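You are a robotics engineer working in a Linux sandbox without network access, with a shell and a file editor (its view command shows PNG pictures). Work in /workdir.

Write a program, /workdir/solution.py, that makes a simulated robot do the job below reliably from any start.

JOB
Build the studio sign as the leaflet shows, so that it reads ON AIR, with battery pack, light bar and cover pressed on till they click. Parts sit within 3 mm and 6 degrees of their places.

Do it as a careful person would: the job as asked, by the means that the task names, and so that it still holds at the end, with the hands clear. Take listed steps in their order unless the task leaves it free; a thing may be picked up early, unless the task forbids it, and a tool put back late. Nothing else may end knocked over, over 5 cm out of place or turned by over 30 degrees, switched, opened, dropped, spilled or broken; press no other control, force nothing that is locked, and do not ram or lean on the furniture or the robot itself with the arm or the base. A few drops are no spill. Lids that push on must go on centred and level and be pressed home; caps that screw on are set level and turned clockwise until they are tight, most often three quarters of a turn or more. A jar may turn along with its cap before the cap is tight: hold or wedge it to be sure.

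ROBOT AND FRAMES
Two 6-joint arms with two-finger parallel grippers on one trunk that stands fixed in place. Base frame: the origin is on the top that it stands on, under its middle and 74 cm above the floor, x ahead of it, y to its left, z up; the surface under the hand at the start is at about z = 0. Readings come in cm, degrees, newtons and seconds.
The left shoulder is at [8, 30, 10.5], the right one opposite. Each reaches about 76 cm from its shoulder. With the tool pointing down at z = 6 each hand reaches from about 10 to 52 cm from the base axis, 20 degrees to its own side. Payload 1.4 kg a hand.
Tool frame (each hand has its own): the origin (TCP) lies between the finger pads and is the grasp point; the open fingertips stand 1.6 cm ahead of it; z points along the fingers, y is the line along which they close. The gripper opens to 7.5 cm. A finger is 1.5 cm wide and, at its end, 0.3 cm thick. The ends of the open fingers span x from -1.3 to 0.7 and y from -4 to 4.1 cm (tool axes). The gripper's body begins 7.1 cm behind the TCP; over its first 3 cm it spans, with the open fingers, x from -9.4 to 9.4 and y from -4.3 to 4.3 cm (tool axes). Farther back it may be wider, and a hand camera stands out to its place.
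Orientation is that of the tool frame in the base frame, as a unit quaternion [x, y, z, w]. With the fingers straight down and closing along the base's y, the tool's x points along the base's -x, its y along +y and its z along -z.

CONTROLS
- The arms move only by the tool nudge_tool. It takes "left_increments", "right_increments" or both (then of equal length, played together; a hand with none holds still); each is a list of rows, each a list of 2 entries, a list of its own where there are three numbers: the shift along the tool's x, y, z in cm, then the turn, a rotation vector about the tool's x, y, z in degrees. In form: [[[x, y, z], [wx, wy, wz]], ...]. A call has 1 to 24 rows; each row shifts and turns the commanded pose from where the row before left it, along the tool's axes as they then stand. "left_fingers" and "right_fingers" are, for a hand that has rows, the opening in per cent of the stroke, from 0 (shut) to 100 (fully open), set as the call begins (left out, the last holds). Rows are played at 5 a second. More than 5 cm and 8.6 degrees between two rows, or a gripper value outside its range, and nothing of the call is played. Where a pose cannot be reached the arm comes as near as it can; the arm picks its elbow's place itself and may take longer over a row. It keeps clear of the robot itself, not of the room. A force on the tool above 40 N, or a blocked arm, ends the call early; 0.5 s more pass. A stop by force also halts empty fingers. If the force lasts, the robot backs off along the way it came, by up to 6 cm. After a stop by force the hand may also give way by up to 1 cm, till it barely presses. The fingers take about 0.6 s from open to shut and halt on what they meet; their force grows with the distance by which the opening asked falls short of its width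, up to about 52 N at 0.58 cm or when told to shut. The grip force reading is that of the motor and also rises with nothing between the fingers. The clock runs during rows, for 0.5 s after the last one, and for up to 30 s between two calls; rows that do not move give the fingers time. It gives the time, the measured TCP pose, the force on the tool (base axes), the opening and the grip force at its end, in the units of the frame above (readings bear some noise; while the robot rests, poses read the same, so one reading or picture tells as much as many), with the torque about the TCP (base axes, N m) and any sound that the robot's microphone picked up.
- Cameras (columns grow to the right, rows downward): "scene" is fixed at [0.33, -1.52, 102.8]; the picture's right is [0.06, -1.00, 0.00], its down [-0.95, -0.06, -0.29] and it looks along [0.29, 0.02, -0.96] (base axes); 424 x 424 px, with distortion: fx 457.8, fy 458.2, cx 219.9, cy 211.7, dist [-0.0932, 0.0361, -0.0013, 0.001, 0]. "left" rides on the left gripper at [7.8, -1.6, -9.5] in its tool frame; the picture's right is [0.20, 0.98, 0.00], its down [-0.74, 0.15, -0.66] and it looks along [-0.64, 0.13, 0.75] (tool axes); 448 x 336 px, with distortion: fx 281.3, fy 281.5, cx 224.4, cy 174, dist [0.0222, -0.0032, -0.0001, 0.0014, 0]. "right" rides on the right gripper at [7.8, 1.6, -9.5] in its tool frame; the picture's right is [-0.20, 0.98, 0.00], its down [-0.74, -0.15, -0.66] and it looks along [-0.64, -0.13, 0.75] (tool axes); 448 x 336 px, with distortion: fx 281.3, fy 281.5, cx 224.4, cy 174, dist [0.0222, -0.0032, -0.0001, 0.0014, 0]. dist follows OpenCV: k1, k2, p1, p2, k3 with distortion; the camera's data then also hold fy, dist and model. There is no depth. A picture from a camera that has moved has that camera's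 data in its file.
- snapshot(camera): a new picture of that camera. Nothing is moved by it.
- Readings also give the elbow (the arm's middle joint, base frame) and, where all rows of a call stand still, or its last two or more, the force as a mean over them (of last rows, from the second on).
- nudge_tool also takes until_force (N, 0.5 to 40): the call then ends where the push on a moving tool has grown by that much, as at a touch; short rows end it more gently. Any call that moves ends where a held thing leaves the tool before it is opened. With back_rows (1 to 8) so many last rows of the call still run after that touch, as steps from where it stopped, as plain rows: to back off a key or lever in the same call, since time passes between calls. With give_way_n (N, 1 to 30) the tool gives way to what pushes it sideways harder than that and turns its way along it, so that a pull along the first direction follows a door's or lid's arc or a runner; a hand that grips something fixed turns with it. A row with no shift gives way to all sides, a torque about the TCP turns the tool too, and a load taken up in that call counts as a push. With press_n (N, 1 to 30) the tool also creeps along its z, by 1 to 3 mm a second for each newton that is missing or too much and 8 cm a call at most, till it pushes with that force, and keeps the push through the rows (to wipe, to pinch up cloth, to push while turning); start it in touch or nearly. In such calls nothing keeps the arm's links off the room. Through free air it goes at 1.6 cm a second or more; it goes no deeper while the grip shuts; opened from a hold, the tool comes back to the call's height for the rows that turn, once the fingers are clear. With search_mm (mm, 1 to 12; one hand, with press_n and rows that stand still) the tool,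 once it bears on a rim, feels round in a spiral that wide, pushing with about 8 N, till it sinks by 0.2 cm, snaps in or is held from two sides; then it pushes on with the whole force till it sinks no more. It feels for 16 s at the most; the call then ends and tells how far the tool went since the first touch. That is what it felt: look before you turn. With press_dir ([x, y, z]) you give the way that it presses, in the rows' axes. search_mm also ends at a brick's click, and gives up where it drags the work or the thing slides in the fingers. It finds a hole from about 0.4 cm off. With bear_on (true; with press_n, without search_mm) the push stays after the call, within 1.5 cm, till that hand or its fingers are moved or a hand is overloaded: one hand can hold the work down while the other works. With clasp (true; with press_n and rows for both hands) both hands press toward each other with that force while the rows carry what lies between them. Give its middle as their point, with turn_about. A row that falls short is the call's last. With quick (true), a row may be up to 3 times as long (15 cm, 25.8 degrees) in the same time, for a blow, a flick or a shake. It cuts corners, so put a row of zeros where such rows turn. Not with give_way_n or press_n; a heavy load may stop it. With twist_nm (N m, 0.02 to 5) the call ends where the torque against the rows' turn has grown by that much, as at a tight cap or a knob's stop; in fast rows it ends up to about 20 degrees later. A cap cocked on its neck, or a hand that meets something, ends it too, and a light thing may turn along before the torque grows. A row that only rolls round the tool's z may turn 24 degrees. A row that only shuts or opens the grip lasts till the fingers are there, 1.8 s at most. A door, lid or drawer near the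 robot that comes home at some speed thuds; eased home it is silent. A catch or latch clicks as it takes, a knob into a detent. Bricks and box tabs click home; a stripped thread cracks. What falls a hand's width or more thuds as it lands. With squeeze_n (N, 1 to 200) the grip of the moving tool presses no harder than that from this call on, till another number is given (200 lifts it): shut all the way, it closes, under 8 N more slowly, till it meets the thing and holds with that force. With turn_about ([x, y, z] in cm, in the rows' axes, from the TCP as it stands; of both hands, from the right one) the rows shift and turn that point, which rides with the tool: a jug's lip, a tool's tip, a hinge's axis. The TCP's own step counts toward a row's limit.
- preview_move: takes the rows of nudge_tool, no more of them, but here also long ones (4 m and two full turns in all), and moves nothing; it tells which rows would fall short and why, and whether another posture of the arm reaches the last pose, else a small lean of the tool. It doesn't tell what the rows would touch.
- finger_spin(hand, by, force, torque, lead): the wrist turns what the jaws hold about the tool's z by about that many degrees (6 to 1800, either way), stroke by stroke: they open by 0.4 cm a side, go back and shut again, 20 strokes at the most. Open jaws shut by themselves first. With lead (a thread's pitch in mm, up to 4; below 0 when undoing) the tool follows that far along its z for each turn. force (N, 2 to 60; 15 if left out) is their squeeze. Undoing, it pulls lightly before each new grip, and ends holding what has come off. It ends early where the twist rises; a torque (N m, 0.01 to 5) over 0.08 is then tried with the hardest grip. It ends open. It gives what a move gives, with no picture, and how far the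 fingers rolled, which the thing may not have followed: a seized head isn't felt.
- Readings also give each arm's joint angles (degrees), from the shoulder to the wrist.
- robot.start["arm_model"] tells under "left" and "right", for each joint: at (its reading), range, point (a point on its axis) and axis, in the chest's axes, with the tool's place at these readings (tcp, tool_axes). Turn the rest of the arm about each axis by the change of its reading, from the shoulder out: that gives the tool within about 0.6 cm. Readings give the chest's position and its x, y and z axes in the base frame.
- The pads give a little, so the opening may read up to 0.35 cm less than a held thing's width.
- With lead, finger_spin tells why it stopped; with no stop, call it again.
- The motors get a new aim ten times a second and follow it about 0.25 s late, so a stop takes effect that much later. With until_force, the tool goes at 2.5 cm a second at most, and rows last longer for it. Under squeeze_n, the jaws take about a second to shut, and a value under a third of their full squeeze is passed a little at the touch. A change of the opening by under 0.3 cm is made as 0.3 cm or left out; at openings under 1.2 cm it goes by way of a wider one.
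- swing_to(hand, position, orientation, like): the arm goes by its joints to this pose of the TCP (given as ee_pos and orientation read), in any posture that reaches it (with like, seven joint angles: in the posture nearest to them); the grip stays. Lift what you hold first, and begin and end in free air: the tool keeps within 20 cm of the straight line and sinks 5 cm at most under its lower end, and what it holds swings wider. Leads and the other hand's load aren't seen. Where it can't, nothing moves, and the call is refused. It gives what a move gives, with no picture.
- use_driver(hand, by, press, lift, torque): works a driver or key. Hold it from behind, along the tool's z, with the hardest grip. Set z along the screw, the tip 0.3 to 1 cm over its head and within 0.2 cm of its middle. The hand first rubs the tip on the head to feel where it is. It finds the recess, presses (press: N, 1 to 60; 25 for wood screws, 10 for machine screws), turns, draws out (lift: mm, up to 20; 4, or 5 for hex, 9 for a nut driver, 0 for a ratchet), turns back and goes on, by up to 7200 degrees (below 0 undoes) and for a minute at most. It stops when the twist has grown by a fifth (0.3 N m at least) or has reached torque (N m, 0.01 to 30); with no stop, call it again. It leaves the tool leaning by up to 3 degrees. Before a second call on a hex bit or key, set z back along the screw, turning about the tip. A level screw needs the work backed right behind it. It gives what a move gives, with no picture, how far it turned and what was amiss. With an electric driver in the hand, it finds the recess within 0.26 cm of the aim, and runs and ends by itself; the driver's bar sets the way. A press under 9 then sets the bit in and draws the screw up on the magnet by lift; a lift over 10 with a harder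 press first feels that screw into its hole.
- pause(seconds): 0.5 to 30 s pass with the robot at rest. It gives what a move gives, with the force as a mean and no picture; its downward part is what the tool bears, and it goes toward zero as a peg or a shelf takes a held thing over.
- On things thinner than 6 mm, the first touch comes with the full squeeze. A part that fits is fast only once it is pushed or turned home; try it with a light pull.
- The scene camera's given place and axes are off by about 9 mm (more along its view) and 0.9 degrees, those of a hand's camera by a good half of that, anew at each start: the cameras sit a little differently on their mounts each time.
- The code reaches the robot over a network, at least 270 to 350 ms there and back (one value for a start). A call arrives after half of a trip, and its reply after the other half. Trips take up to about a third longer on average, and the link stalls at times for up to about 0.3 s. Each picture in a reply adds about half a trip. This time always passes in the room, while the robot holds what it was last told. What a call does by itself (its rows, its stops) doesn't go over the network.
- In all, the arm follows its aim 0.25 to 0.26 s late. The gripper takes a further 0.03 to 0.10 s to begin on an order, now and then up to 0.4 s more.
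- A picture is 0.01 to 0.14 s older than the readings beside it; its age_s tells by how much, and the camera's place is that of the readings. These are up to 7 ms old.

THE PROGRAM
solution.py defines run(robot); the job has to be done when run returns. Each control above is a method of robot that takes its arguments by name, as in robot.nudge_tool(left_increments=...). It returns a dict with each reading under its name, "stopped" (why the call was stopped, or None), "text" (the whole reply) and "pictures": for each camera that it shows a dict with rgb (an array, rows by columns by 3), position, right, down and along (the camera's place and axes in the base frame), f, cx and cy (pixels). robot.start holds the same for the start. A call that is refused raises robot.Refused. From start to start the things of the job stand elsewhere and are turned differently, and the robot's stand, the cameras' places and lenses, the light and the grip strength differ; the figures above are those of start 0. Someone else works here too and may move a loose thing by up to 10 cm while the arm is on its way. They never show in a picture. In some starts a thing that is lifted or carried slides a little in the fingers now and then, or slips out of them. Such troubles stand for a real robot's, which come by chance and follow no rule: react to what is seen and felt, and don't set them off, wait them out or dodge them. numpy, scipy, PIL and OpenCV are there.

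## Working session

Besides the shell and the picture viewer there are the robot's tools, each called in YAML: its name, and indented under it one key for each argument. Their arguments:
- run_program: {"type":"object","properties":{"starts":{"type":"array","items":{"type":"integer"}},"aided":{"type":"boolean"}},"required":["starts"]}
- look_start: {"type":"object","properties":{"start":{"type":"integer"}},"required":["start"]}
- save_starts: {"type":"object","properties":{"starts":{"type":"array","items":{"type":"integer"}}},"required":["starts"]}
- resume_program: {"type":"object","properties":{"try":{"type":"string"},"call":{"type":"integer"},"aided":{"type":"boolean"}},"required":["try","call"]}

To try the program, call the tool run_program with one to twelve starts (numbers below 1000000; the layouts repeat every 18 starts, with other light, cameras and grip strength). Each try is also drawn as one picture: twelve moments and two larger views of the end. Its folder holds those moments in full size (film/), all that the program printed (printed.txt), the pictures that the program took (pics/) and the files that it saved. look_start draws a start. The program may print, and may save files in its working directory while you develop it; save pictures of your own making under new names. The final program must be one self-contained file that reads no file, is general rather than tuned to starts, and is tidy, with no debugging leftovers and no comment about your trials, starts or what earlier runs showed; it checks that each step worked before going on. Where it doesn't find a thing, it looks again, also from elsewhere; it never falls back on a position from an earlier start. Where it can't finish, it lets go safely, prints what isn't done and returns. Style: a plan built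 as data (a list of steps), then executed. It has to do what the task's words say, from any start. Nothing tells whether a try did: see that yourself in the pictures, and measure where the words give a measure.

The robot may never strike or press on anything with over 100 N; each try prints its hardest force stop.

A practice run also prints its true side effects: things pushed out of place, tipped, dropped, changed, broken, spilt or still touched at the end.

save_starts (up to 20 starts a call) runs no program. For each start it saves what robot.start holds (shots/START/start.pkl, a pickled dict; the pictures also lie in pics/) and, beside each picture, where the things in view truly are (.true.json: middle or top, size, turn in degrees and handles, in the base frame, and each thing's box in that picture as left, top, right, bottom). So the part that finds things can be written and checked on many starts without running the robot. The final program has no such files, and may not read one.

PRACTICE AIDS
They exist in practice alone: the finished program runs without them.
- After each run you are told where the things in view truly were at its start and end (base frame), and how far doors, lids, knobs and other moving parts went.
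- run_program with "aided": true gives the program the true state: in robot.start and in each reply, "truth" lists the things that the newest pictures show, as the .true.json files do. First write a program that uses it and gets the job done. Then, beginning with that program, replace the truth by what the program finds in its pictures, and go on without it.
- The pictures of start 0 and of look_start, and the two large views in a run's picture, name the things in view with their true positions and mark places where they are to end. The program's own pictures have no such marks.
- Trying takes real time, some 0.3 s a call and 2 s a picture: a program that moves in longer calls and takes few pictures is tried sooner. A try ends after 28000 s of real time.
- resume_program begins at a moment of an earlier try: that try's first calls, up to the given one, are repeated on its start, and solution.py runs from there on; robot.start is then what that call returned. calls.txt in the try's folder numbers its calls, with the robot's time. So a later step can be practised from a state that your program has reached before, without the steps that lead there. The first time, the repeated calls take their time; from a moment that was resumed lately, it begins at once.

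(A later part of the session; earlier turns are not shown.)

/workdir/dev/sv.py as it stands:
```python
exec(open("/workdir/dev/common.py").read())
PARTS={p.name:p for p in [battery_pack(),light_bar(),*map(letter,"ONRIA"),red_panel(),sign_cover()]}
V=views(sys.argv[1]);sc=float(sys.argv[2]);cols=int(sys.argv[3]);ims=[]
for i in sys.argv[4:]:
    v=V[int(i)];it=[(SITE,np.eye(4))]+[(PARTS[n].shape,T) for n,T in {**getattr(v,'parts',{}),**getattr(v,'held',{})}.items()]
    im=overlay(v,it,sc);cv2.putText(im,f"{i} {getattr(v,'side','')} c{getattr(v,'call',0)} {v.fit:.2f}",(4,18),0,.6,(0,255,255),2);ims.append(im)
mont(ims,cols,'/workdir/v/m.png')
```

```bash
cd /workdir && awk '/== fit red panel/{f=1} f' runs/029_start17/log.txt | cut -c1-200 | head -90
```

```text
v062 == fit red panel call 315 t None cpu 57
v063  pick right seat 4.0 0.4 [ 0.5   0.   -0.87] 635.0
v064    sight 0.95 | panel up[-0.   -0.07  1.  ] m9.6 e0.69 c0.60 s0.20 [-0.02  0.15 -0.04 -0.75  0.19 -0.69] truth[ 0.02 -0.1   0.01] y0 t3
v065    sight 0.92 | panel up[-0.   -0.07  1.  ] m10.5 e0.68 c0.62 s0.27 [-0.02 -0.05 -0.03 -0.15  0.07 -0.  ] truth[ 0.04 -0.05  0.04] y0 t3
v065   closed 0.4 0.32 [ 0.01  0.03 -0.02  0.05 -0.07 -0.15]
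v065  move right seat 2.2 [ 0.5   0.   -0.87] 752.3
v065   seat at call 325
v067   hold 0.82 0.79 fit 0.74 [ 0.01 -0.05 -0.02 -0.11  0.03 -0.15] truth[ 0.08  0.04 -0.11] y90 t1
v069   hold 0.82 0.77 fit 0.70 [-0.09  0.02  0.   -0.12 -0.35  0.08] truth[ 0.11 -0.08 -0.12] y90 t5
v069      rub 0 [-0.17 -0.11  0.05 -0.01  0.05  2.72] w 0.40 F 3.0 [0. 0. 0. 0. 0. 0.]
v069      rub 0 [-0.25 -0.01 -0.02 -0.09 -0.39  2.66] w 0.53 F 3.6 [0.01 0.13 0.   0.01 0.   0.  ]
v069      rub 0 [-0.38 -0.24 -0.09 -0.18  0.43  2.89] w 0.56 F 4.1 [0.06 0.1  0.   0.06 0.   0.  ]
v069      rub 0 [-0.35  0.2  -0.47 -0.16 -0.57  2.39] w 0.64 F 4.1 [0.18 0.17 0.   0.18 0.   0.  ]
v069      rub 0 [-0.47 -0.11 -1.05 -0.23  0.39  2.25] w 0.78 F 4.1 [0.28 0.03 0.   0.28 0.   0.  ]
v069      rub 1 [-0.32 -0.08 -1.24 -0.25 -0.26  0.48] w 0.40 F 0.9 [0. 0. 0. 0. 0. 0.]
v069      rub 1 [-0.22 -0.12 -1.26 -0.19  0.17 -0.04] w 0.38 F 1.1 [ 0.    0.    0.    0.   -0.02 -0.2 ]
v069      rub 1 [-0.25 -0.01 -1.27 -0.23 -0.13 -0.12] w 0.52 F 1.4 [ 0.    0.    0.    0.   -0.16 -0.2 ]
v069      rub 1 [-0.2  -0.11 -1.39 -0.18  0.12 -0.42] w 0.58 F 1.6 [ 0.   0.   0.   0.  -0.1 -0.2]
v069      rub 1 [-0.19  0.01 -1.41 -0.18 -0.42 -0.78] w 0.63 F 2.0 [ 0.    0.    0.    0.   -0.15 -0.2 ]
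v069   entered True 803.1 truth[ 0.02 -0.1   7.45] y90 t1
v069    lower 5.5 5.85
v069    lower 3 3.35
v069    lower 1.5 1.80
v069    lower -0.3 0.43
v069    press 5 False 0.43 [1.0, -1.8, 8.2]
v069    press 9 False 0.33 [0.2, -0.4, 11.8]
v070   confirm right 0.74 | panel up[ 0. -0.  1.] m24.3 e0.48 c0.89 s0.51 [-0.   -0.01  0.   -0.17  0.07  0.06] apart 0.04 truth[0.12 0.1  0.05] y90 t0
v071    inspect right 0.75 [-8.32  0.    6.45] | panel up[-0. -0.  1.] m24.7 e0.49 c0.88 s0.52 | panel up[0.07 0.19 0.98] m12.2 e0.69 c0.18 s0.85 f0.76
v072    inspect right 0.81 [-8.32  0.01  6.46] | panel up[-0.05 -0.05  1.  ] m14.6 e0.71 c0.42 s0.60 | panel up[-0.   -0.01  1.  ] m14.2 e0.61 c0.53 s0.60 f0.48
v073    inspect right 0.74 [-8.03 -1.2   7.37] | panel up[-0.   -0.05  1.  ] m15.9 e0.71 c0.64 s0.52 | panel up[-0.05  0.04  1.  ] m12.4 e0.70 c0.57 s0.44 f0.30
v074    inspect right 0.69 [-8.49  0.55  7.21] | panel up[ 0.   -0.01  1.  ] m11.4 e0.97 c0.16 s0.06 | panel up[-0.  0.  1.] m-2.7 e0.19 c-0.67 s0.41 f0.91
v074   found red panel truth[ 0.29 -0.45 -0.71] y90 t0
v074 fit red panel: the red panel is not in its place
v074 == fit red panel call 370 t None cpu 67
v075  pick right seat 3.5 0.4 [ 0.5   0.   -0.87] 859.8
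v076    sight 0.84 | panel up[ 0.01 -0.02  1.  ] m6.5 e0.67 c-0.04 s0.16 [ 0.12 -0.01 -0.15  0.52  1.4   0.13] truth[ 0.17 -0.44 -0.56] y90 t0
v076   closed 0.4 0.32 [0.01 0.09 0.13 0.06 0.02 0.38]
v076  move right seat 2.2 [ 0.5   0.   -0.87] 877.7
v076   seat at call 378
v078   hold 0.84 0.77 fit 0.71 [ 0.28 -0.02  0.4   0.55  0.36 -0.29] truth[ 0.09 -0.23 -0.  ] y90 t1
v080   hold 0.81 0.74 fit 0.71 [-0.02 -0.01 -0.04 -0.86 -0.12  0.41] truth[ 0.08 -0.18 -0.1 ] y90 t5
v080      rub 0 [-0.26 -0.03 -0.53 -0.12 -0.18  2.03] w 0.40 F 3.0 [0. 0. 0. 0. 0. 0.]
v080      rub 0 [-0.28  0.15 -0.88 -0.06 -0.5   2.2 ] w 0.45 F 3.6 [0.06 0.05 0.   0.06 0.   0.  ]
v080      rub 1 [-0.15  0.03 -1.39 -0.11 -0.09 -0.09] w 0.40 F 1.0 [0. 0. 0. 0. 0. 0.]
v080      rub 1 [-0.06 -0.01 -1.38 -0.03  0.19 -0.23] w 0.50 F 1.2 [0.  0.  0.  0.  0.1 0. ]
v080      rub 1 [-0.14  0.11 -1.37 -0.11 -0.11 -0.26] w 0.52 F 1.5 [0.   0.   0.   0.   0.09 0.  ]
v080      rub 1 [-0.03 -0.16 -1.42 -0.01  0.19 -0.47] w 0.68 F 1.8 [0.   0.   0.   0.   0.24 0.  ]
v080      rub 1 [-0.05 -0.02 -1.48 -0.04 -0.22 -0.8 ] w 0.69 F 2.1 [0.   0.   0.   0.   0.23 0.  ]
v080   entered True 912.4 truth[ 0.02 -0.2   7.45] y90 t2
v080    lower 5.5 5.71
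v080    lower 3 3.45
v080    lower 1.5 1.69
v080    lower -0.3 0.39
v080    press 5 False 0.24 [-0.4, 1.2, 8.1]
v080    press 9 False 0.19 [-0.1, -1.1, 11.3]
v081   confirm right 0.75 | panel up[ 0. -0.  1.] m24.6 e0.49 c0.88 s0.52 [-0.01 -0.01 -0.   -0.16  0.1   0.07] apart 0.04 truth[ 0.12 -0.1   0.05] y90 t0
v082    inspect right 0.75 [-8.32  0.    6.45] | panel up[-0.  0.  1.] m24.6 e0.49 c0.85 s0.55 | panel up[-0.01  0.32  0.95] m18.4 e0.80 c0.27 s0.64 f0.76
v083    inspect right 0.82 [-8.33  0.02  6.45] | panel up[-0. -0.  1.] m14.8 e0.73 c0.33 s0.60 | panel up[-0. -0.  1.] m13.9 e0.60 c0.51 s0.61 f0.51
v084    inspect left 0.81 [-7.51 -1.36  7.82] | panel up[ 0.02 -0.05  1.  ] m18.9 e0.75 c0.86 s0.43 | panel up[ 0.02 -0.03  1.  ] m18.1 e0.68 c0.89 s0.45 f0.64
v085    inspect left 0.80 [-7.36 -0.54  7.  ] | panel up[-0.01  0.1   0.99] m23.7 e0.77 c0.94 s0.44 | panel up[-0.01  0.01  1.  ] m20.7 e0.64 c0.64 s0.52 f0.57
v088    inspect right 0.66 [-8.32  0.    6.45] | panel up[ 0. -0.  1.] m24.3 e0.49 c0.87 s0.51 | panel up[-0.01  0.12  0.99] m14.7 e0.59 c0.32 s0.69 f0.78
v089    inspect right 0.71 [-8.32  0.    6.44] | panel up[-0. -0.  1.] m8.7 e0.71 c0.18 s0.48 | panel up[-0.   -0.01  1.  ] m-11.7 e0.15 c-0.92 s0.40 f0.25
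v090    inspect right 0.62 [-8.32  0.    6.44] | panel up[-0. -0.  1.] m15.8 e0.62 c0.53 s0.65 | panel up[-0.  0.  1.] m14.5 e0.73 c0.28 s0.71 f0.52
v091    inspect left 0.78 [-8.33  0.    6.65] | panel up[-0.02  0.03  1.  ] m15.2 e0.71 c0.88 s0.38 | panel up[-0. -0.  1.] m12.6 e0.50 c0.64 s0.43 f0.63
v091   found red panel truth[ 0.13 -0.1  -0.15] y90 t0
v091 == fit cover call 434 t None cpu 84
v092  pick right seat 3.1 5.4 [ 0.26  0.   -0.97] 1006.6
v093    sight 0.99 | cover up[-0. -0.  1.] m33.7 e0.96 c0.99 s0.39 [ 0.17 -0.05 -0.02  0.07  0.44 -0.38] truth[-0.1  -0.01  0.02] y0 t0
v094    sight 1.00 | cover up[-0. -0.  1.] m33.7 e0.98 c1.00 s0.38 [ 0.1  -0.01 -0.01  0.01  0.15 -0.09] truth[-0.2   0.    0.03] y0 t0
v095    sight 0.99 | cover up[-0. -0.  1.] m32.8 e0.97 c1.00 s0.36 [ 0.03  0.01 -0.01 -0.05 -0.   -0.01] truth[-0.23 -0.01  0.04] y0 t0
v095   closed 5.4 5.33 [-0.11 -0.01  0.03  0.08 -0.17 -0.1 ]
v095  move right seat 1.6 [ 0.26  0.   -0.97] 1039.8
v095   seat at call 445
v096   hold 0.95 fit 0.97 [ 0.11 -0.01 -0.01  0.08  0.04  0.21] truth[ 0.09 -0.34  0.03] y90 t2
v097   hold 0.87 fit 0.98 [ 0.   -0.    0.    0.03 -0.02 -0.  ] truth[ 0.12 -0.34 -0.03] y90 t2
v097      rub 0 [-0.31  0.04 -0.05 -0.25  0.03  1.72] w 0.40 F 2.2 [0. 0. 0. 0. 0. 0.]
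v097      rub 0 [-0.22  0.17 -0.1  -0.13 -0.02  1.96] w 0.51 F 2.2 [0.11 0.04 0.   0.   0.   0.  ]
v097      rub 0 [-0.24 -0.02 -0.08 -0.15  0.44  1.96] w 0.62 F 2.2 [ 0.17 -0.06  0.    0.    0.    0.  ]
v097      rub 0 [ 0.3   0.2  -0.27  0.35  0.01  1.44] w 0.59 F 2.2 [ 0.14 -0.07  0.    0.    0.    0.  ]
v097      rub 0 [-0.05 -0.14 -0.29  0.    0.15  1.37] w 0.69 F 2.2 [ 0.02 -0.02  0.    0.    0.    0.  ]
v097      rub 0 [ 0.26 -0.05 -0.28  0.35  0.16  1.88] w 0.72 F 2.2 [ 0.06 -0.06  0.    0.    0.    0.  ]
v097      rub 0 [-0.09  0.27 -0.3  -0.03  0.2   1.5 ] w 0.78 F 2.2 [-0.02 -0.07  0.    0.    0.    0.  ]
v097      rub 0 [-0.04 -0.55 -0.31  0.07  0.43  1.87] w 0.73 F 2.2 [0.07 0.01 0.   0.   0.   0.  ]
v097      rub 0 [ 0.15  0.54 -0.32  0.23 -0.03  1.57] w 0.65 F 2.2 [ 0.02 -0.06  0.    0.    0.    0.  ]
v097      rub 0 [-0.3  -0.54 -0.29 -0.2   0.32  1.87] w 0.56 F 2.2 [0.04 0.03 0.   0.   0.   0.  ]
v097      rub 0 [ 0.18  0.34 -0.33  0.28  0.04  1.86] w 0.59 F 2.2 [ 0.15 -0.04  0.    0.    0.    0.  ]
v097   entered False 1072.2 truth[ 0.32 -0.8   1.53] y91 t4
v098   hold 0.96 fit 0.97 [-0.01  0.   -0.   -0.02  1.16  0.02] truth[ 0.13 -0.44  0.05] y91 t4
v099   hold 0.99 fit 0.97 [ 0.   -0.    0.    0.04  0.03 -0.02] truth[ 0.13 -0.47  0.03] y90 t2
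v099      rub 0 [-0.27 -0.1  -0.04 -0.2  -0.21  1.77] w 0.40 F 2.2 [0. 0. 0. 0. 0. 0.]
```

```bash
cd /workdir && for r in 17 3 5 13; do echo "=== $r"; awk '/== fit red panel/{f=1} f' runs/029_start$r/log.txt | cut -c1-160 | grep -v "inspect\|lower" | awk '/rub/{n++; last=$0; next} {if(n){print "   " n " rubs, last:", last; n=0}; print}' | tail -n +1 | if [ $r = 17 ]; then tail -22; else cat; fi; done
```

```text
=== 17
v095   closed 5.4 5.33 [-0.11 -0.01  0.03  0.08 -0.17 -0.1 ]
v095  move right seat 1.6 [ 0.26  0.   -0.97] 1039.8
v095   seat at call 445
v096   hold 0.95 fit 0.97 [ 0.11 -0.01 -0.01  0.08  0.04  0.21] truth[ 0.09 -0.34  0.03] y90 t2
v097   hold 0.87 fit 0.98 [ 0.   -0.    0.    0.03 -0.02 -0.  ] truth[ 0.12 -0.34 -0.03] y90 t2
   11 rubs, last: v097      rub 0 [ 0.18  0.34 -0.33  0.28  0.04  1.86] w 0.59 F 2.2 [ 0.15 -0.04  0.    0.    0.    0.  ]
v097   entered False 1072.2 truth[ 0.32 -0.8   1.53] y91 t4
v098   hold 0.96 fit 0.97 [-0.01  0.   -0.   -0.02  1.16  0.02] truth[ 0.13 -0.44  0.05] y91 t4
v099   hold 0.99 fit 0.97 [ 0.   -0.    0.    0.04  0.03 -0.02] truth[ 0.13 -0.47  0.03] y90 t2
   11 rubs, last: v099      rub 0 [ 0.15  0.28 -0.13  0.21 -0.17  1.58] w 0.56 F 2.2 [ 0.17 -0.    0.    0.    0.    0.  ]
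v099   entered False 1099.1 truth[ 0.12 -0.7   1.43] y91 t3
v100   hold 0.95 fit 0.97 [ 0.02  0.   -0.01 -0.03  0.24  0.01] truth[ 0.09 -0.47  0.05] y91 t3
v101   hold 0.97 fit 0.97 [ 0.01 -0.    0.    0.04 -0.   -0.01] truth[ 0.08 -0.36  0.01] y90 t2
   4 rubs, last: v101      rub 1 [-0.38 -0.02 -0.65 -0.38  0.11 -0.5 ] w 0.48 F 1.5 [0.   0.   0.   0.   0.08 0.  ]
v101   entered True 1115.8 truth[0.12 0.   0.23] y90 t1
v101    press 15 False 0.12 [-1.0, 1.6, 15.1]
v101     ! 493  ['heard: snap']
v101    press 21 True -0.05 [-1.9, 1.0, 19.6]
v101 == park left arm call 496 t 1125.4 cpu 88
v101 == park right arm call 498 t 1134.1 cpu 88
v101 The sign is built.
v101 end call 500 t 1141.5 cpu 89
=== 3
v084 == fit red panel call 379 t None cpu 73
v085  pick right seat 5.9 0.4 [ 0.26  0.   -0.97] 798.3
v086    sight 0.99 | panel up[-0.   -0.05  1.  ] m6.5 e0.61 c0.47 s0.30 [-0.05  0.18 -0.02  0.13  0.13 -0.3 ] truth[0.03 0.06 0.  ] y0 t3
v086   closed 0.4 0.35 [ 0.04  0.02  0.04 -0.25  0.03  0.  ]
v086  move right seat 4.8 [ 0.26  0.   -0.97] 842.2
v086   seat at call 387
v088   hold 0.85 0.66 fit 0.67 [ 0.06 -0.2  -0.08  0.81 -0.46 -0.28] truth[-0.05  0.24 -0.04] y90 t1
v090   hold 0.81 0.68 fit 0.64 [-0.16  0.18 -0.07 -1.29 -0.44 -0.21] truth[ 0.03  0.06 -0.2 ] y90 t4
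   12 rubs, last: v090      rub 1 [ 0.25 -0.05 -1.68  0.25 -0.07 -1.46] w 0.78 F 3.1 [ 0.    0.   -0.01  0.    0.36 -0.21]
v090   entered True 893.9 truth[ 0.12 -0.1   6.85] y90 t1
v090    press 5 False 0.32 [-1.4, -0.7, 5.8]
v090    press 9 False 0.30 [-2.1, -1.5, 9.8]
v091   confirm right 0.78 | panel up[ 0. -0.  1.] m24.0 e0.49 c0.87 s0.51 [-0.   -0.01 -0.02 -0.11  0.03  0.05] apart 0.04 truth[0.12 0.   0.05] y90 t0
v094   found red panel truth[ 0.12 -0.01 -0.02] y90 t0
v094 == fit cover call 431 t None cpu 82
v095  pick right seat 2.8 5.4 [ 0.26  0.   -0.97] 935.2
v096    sight 0.96 | cover up[-0.   -0.01  1.  ] m29.5 e0.97 c1.00 s0.27 [0.02 0.07 0.03 0.07 0.1  0.01] truth[-0.01 -0.05 -0.04] y0 t0
v097    sight 0.98 | cover up[-0.   -0.01  1.  ] m29.5 e0.98 c0.99 s0.28 [ 0.07 -0.02 -0.02  0.03  0.03 -0.07] truth[-0.08 -0.03 -0.02] y0 t0
v097   closed 5.4 5.38 [-0.01  0.09  0.13 -0.42 -0.04 -1.72]
v097  move right seat 1.6 [ 0.26  0.   -0.97] 963.6
v097   seat at call 441
v098   hold 0.95 fit 0.96 [ 0.05 -0.01  0.    0.36 -0.15  1.48] truth[-0.02 -0.14 -0.05] y88 t2
v099   hold 0.96 fit 0.97 [-0.02 -0.    0.01  0.03  0.02  0.01] truth[ 0.07 -0.21 -0.07] y90 t2
   3 rubs, last: v099      rub 1 [-0.29 -0.09 -0.7  -0.29  0.04 -0.48] w 0.49 F 1.4 [0.   0.   0.   0.   0.09 0.  ]
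v099   entered True 987.4 truth[0.02 0.   0.13] y90 t0
v099    press 15 False 0.23 [2.7, 2.9, 15.2]
v099     ! 455  ['heard: snap']
v099    press 21 True -0.00 [2.6, 1.1, 20.7]
v099 == park left arm call 458 t 997.0 cpu 84
v099 == park right arm call 459 t 998.7 cpu 84
v099 The sign is built.
v099 end call 461 t 1006.0 cpu 84
=== 5
v101 == fit red panel call 420 t None cpu 108
v102  pick right seat 4.0 0.4 [ 0.5   0.   -0.87] 889.7
v103    sight 0.90 | panel up[ 0.   -0.06  1.  ] m10.6 e0.70 c0.56 s0.27 [-0.08  0.05 -0.09 -0.97  0.12  0.08] truth[0.1  0.08 0.01] y0 t3
v104    sight 0.95 | panel up[ 0.   -0.07  1.  ] m10.4 e0.69 c0.54 s0.27 [-0.01 -0.01 -0.02 -0.08  0.02 -0.03] truth[0.11 0.09 0.03] y0 t3
v104   closed 0.4 0.33 [-0.08 -0.05  0.08 -0.32  0.12  0.18]
v104  move right seat 2.9 [ 0.5   0.   -0.87] 993.0
v104   seat at call 430
v106   hold 0.84 0.83 fit 0.80 [-0.36 -0.04  0.05 -0.12  0.11 -0.19] truth[ 0.02  0.02 -0.1 ] y90 t1
v108   hold 0.82 0.78 fit 0.81 [ 0.03  0.02  0.06  0.66 -0.13 -0.16] truth[ 0.11  0.01 -0.1 ] y90 t5
   6 rubs, last: v108      rub 1 [ 0.13  0.08 -1.34  0.14  0.3  -0.72] w 0.45 F 1.6 [ 0.    0.    0.    0.   -0.19  0.  ]
v108   entered True 1035.6 truth[ 0.12 -0.2   7.45] y90 t2
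v108    press 5 False 0.19 [-2.5, -0.8, 8.0]
v109   confirm left 0.75 | panel up[-0. -0.  1.] m24.2 e0.51 c0.86 s0.51 [  0.    -0.02  -0.07  -0.13   0.27 179.97] apart 0.11 truth[ 0.02 -0.1   0.05] y90 t0
v109 == fit cover call 462 t None cpu 113
v110  pick right seat 3.6 5.4 [ 0.5   0.   -0.87] 1062.1
v111    sight 0.98 | cover up[-0.    0.01  1.  ] m31.7 e0.94 c0.99 s0.34 [ 0.26 -0.02 -0.08  0.09  0.35 -0.22] truth[-0.21  0.05  0.07] y0 t0
v112    sight 0.98 | cover up[-0.  0.  1.] m31.4 e0.96 c0.99 s0.32 [ 0.11 -0.01 -0.02 -0.06  0.13 -0.04] truth[-0.32  0.06  0.08] y0 t0
v112   closed 5.4 5.35 [-0.02  0.04  0.08  0.35  0.25  0.14]
v112  move right seat 1.8 [ 0.5   0.   -0.87] 1086.0
v112   seat at call 472
v113   hold 0.89 fit 0.97 [ 0.31  0.    0.55 -0.03  0.1   0.17] truth[ 0.02 -0.06 -0.05] y90 t1
v114   hold 0.77 fit 0.97 [-0.01  0.    0.01  0.02  0.01 -0.  ] truth[ 0.1   0.   -0.13] y91 t2
   10 rubs, last: v114      rub 1 [-0.15 -0.04 -0.66 -0.15 -0.18 -0.3 ] w 1.30 F 2.0 [ 0.    0.    0.    0.   -0.51  0.  ]
v114   entered True 1126.3 truth[0.02 0.1  0.23] y90 t1
v114    press 15 False 0.26 [2.3, 1.0, 13.9]
v114    press 21 False 0.04 [1.1, 0.1, 19.5]
v114     ! 495  ['heard: snap']
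v114    press 27 True -0.39 [1.2, 1.2, 24.2]
v114 == park left arm call 498 t 1138.9 cpu 115
v114 == park right arm call 499 t 1140.6 cpu 115
v114 The sign is built.
v114 end call 501 t 1147.9 cpu 115
=== 13
v072 == fit red panel call 341 t None cpu 71
v073  pick right seat 3.9 0.4 [ 0.5   0.   -0.87] 577.1
v074    sight 0.99 | panel up[ 0.01 -0.07  1.  ] m9.0 e0.67 c0.64 s0.26 [-0.06  0.06 -0.12 -1.11 -0.03  0.16] truth[ 0.09 -0.04  0.  ] y0 t3
v075    sight 0.99 | panel up[ 0.01 -0.07  1.  ] m9.8 e0.65 c0.60 s0.27 [-0.02 -0.02 -0.04 -0.02  0.12 -0.05] truth[ 0.11 -0.03  0.04] y0 t3
v075   closed 0.4 0.34 [ 0.06 -0.06 -0.04 -0.01 -0.11 -0.16]
v075  move right seat 2.7 [ 0.5   0.   -0.87] 779.8
v075   seat at call 351
v077   hold 0.82 0.63 fit 0.70 [-0.17 -0.03 -0.21  0.02  0.24 -0.18] truth[ 0.01  0.03 -0.17] y90 t1
v079   hold 0.81 0.62 fit 0.66 [-0.01  0.01  0.03 -0.26  0.12  0.11] truth[ 0.04  0.01 -0.22] y90 t4
   3 rubs, last: v079      rub 1 [ 0.26 -0.04 -1.47  0.27  0.27 -0.78] w 0.34 F 1.1 [ 0.    0.    0.    0.   -0.06  0.  ]
v079   entered True 814.7 truth[ 0.02 -0.3   7.25] y90 t2
v079    press 5 False 0.28 [-0.2, 0.1, 7.9]
v079    press 9 False 0.19 [0.1, -0.1, 12.3]
v080   confirm left 0.68 | panel up[-0. -0.  1.] m21.1 e0.46 c0.80 s0.51 [  0.    -0.01  -0.03  -0.1    0.19 179.95] apart 0.06 truth[ 0.12 -0.1   0.05] y90 t0
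v085   found red panel truth[ 0.11 -0.11  0.08] y90 t0
v085 == fit cover call 393 t None cpu 80
v086  pick right seat 3.5 5.4 [ 0.26  0.   -0.97] 877.7
v087    sight 0.99 | cover up[-0.  0.  1.] m31.2 e0.98 c1.00 s0.32 [ 0.15  0.03 -0.05 -0.05  0.3  -0.16] truth[-0.09  0.02  0.04] y0 t0
v087   closed 5.4 5.35 [ 0.08 -0.03  0.18  0.17  0.22  0.04]
v087  move right seat 2.3 [ 0.26  0.   -0.97] 893.7
v087   seat at call 400
v088   hold 0.98 fit 0.97 [-0.05 -0.   -0.03 -0.01 -0.21 -0.13] truth[ 0.05 -0.14 -0.  ] y90 t1
v089   hold 1.00 fit 0.97 [-0.   -0.    0.    0.02 -0.01 -0.  ] truth[ 0.02 -0.14 -0.02] y91 t2
   4 rubs, last: v089      rub 1 [-0.   -0.11 -0.7   0.   -0.15 -0.49] w 0.57 F 1.7 [ 0.    0.    0.    0.   -0.06  0.  ]
v089   entered True 914.2 truth[ 0.02 -0.1   0.23] y90 t1
v089     ! 413  ['heard: snap']
v089    press 15 True 0.06 [4.1, 2.9, 17.8]
v089 == park left arm call 416 t 922.2 cpu 82
v089 == park right arm call 417 t 923.9 cpu 82
v089 The sign is built.
v089 end call 419 t 931.2 cpu 82
```

```bash
cd /workdir && export OMP_NUM_THREADS=1 OPENBLAS_NUM_THREADS=1; grep -h "hand-over fit" runs/029*/log.txt | cut -c1-90; python3 dev/sv.py 029_start4 1 3 41 42 43 44 45 46 47 48 49; grep -h " press [59] " runs/029*/log.txt | awk '{print $3, $5}' | tr '\n' ';'
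```

```text
v032   hand-over fit 0.82 [-0.45 -0.14  0.47 -1.03 -0.11 -0.33]
v033   hand-over fit 0.88 [-0.42 -0.19  0.43 -0.55  0.07 -0.07]
v024   hand-over fit 0.83 [-0.38  0.79  0.06  1.15  1.19 -1.49]
v025   hand-over fit 0.84 [-0.42  0.81  0.08  0.94  1.31 -1.68]
v030   hand-over fit 0.84 [-0.1  -0.38  0.21  0.69 -0.23  0.18]
v031   hand-over fit 0.88 [-0.11 -0.36  0.2   0.58 -0.16  0.19]
v038   hand-over fit 0.70 [ 0.11  0.08 -0.03 -0.36  0.85 -0.17]
v039   hand-over fit 0.74 [ 0.1   0.12 -0.1  -0.27  0.72 -0.21]
v040   hand-over fit 0.76 [ 0.09  0.14 -0.1  -0.29  0.78 -0.29]
v066   hand-over fit 0.81 [-0.03  0.08 -0.21  0.43  0.41 -0.21]
v067   hand-over fit 0.78 [-0.01  0.07 -0.19  0.28  0.12 -0.06]
v075   hand-over fit 0.68 [ 0.08 -0.13 -0.04  0.32 -0.44  0.81]
v076   hand-over fit 0.68 [ 0.06 -0.16 -0.04  0.33 -0.49  0.77]
v025   hand-over fit 0.77 [-0.05 -0.33  0.2  -0.18  0.89  1.14]
v026   hand-over fit 0.76 [ 0.05 -0.3   0.16 -0.15  0.66  1.26]
v042   hand-over fit 0.28 [-0.4   0.4   0.48 -0.65 -0.16  0.02]
v043   hand-over fit 0.32 [ 0.23 -0.5   0.57  1.6   0.63 -0.24]
v045   hand-over fit 0.73 [-0.69  0.63  0.51 -1.69 -0.56  0.37]
v046   hand-over fit 0.69 [-0.08  0.81  0.47 -2.25  1.2  -1.31]
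v047   hand-over fit 0.34 [ 0.95  0.3   0.9  -0.5   0.69 -0.85]
5 0.32;9 0.29;5 0.21;9 0.14;5 0.06;5 0.43;9 0.39;5 0.36;9 0.32;5 0.28;9 0.19;5 0.12;5 0.02;5 0.28;9 0.22;5 0.20;9 0.14;5 0.26;9 0.20;5 0.43;9 0.33;5 0.24;9 0.19;5 0.09;5 0.08;5 0.26;9 0.21;5 -0.04;5 0.22;9 0.17;5 0.32;9 0.30;5 0.56;9 0.53;5 0.10;5 0.17;5 0.11;5 0.27;9 0.21;5 0.22;9 0.17;5 0.19;
```

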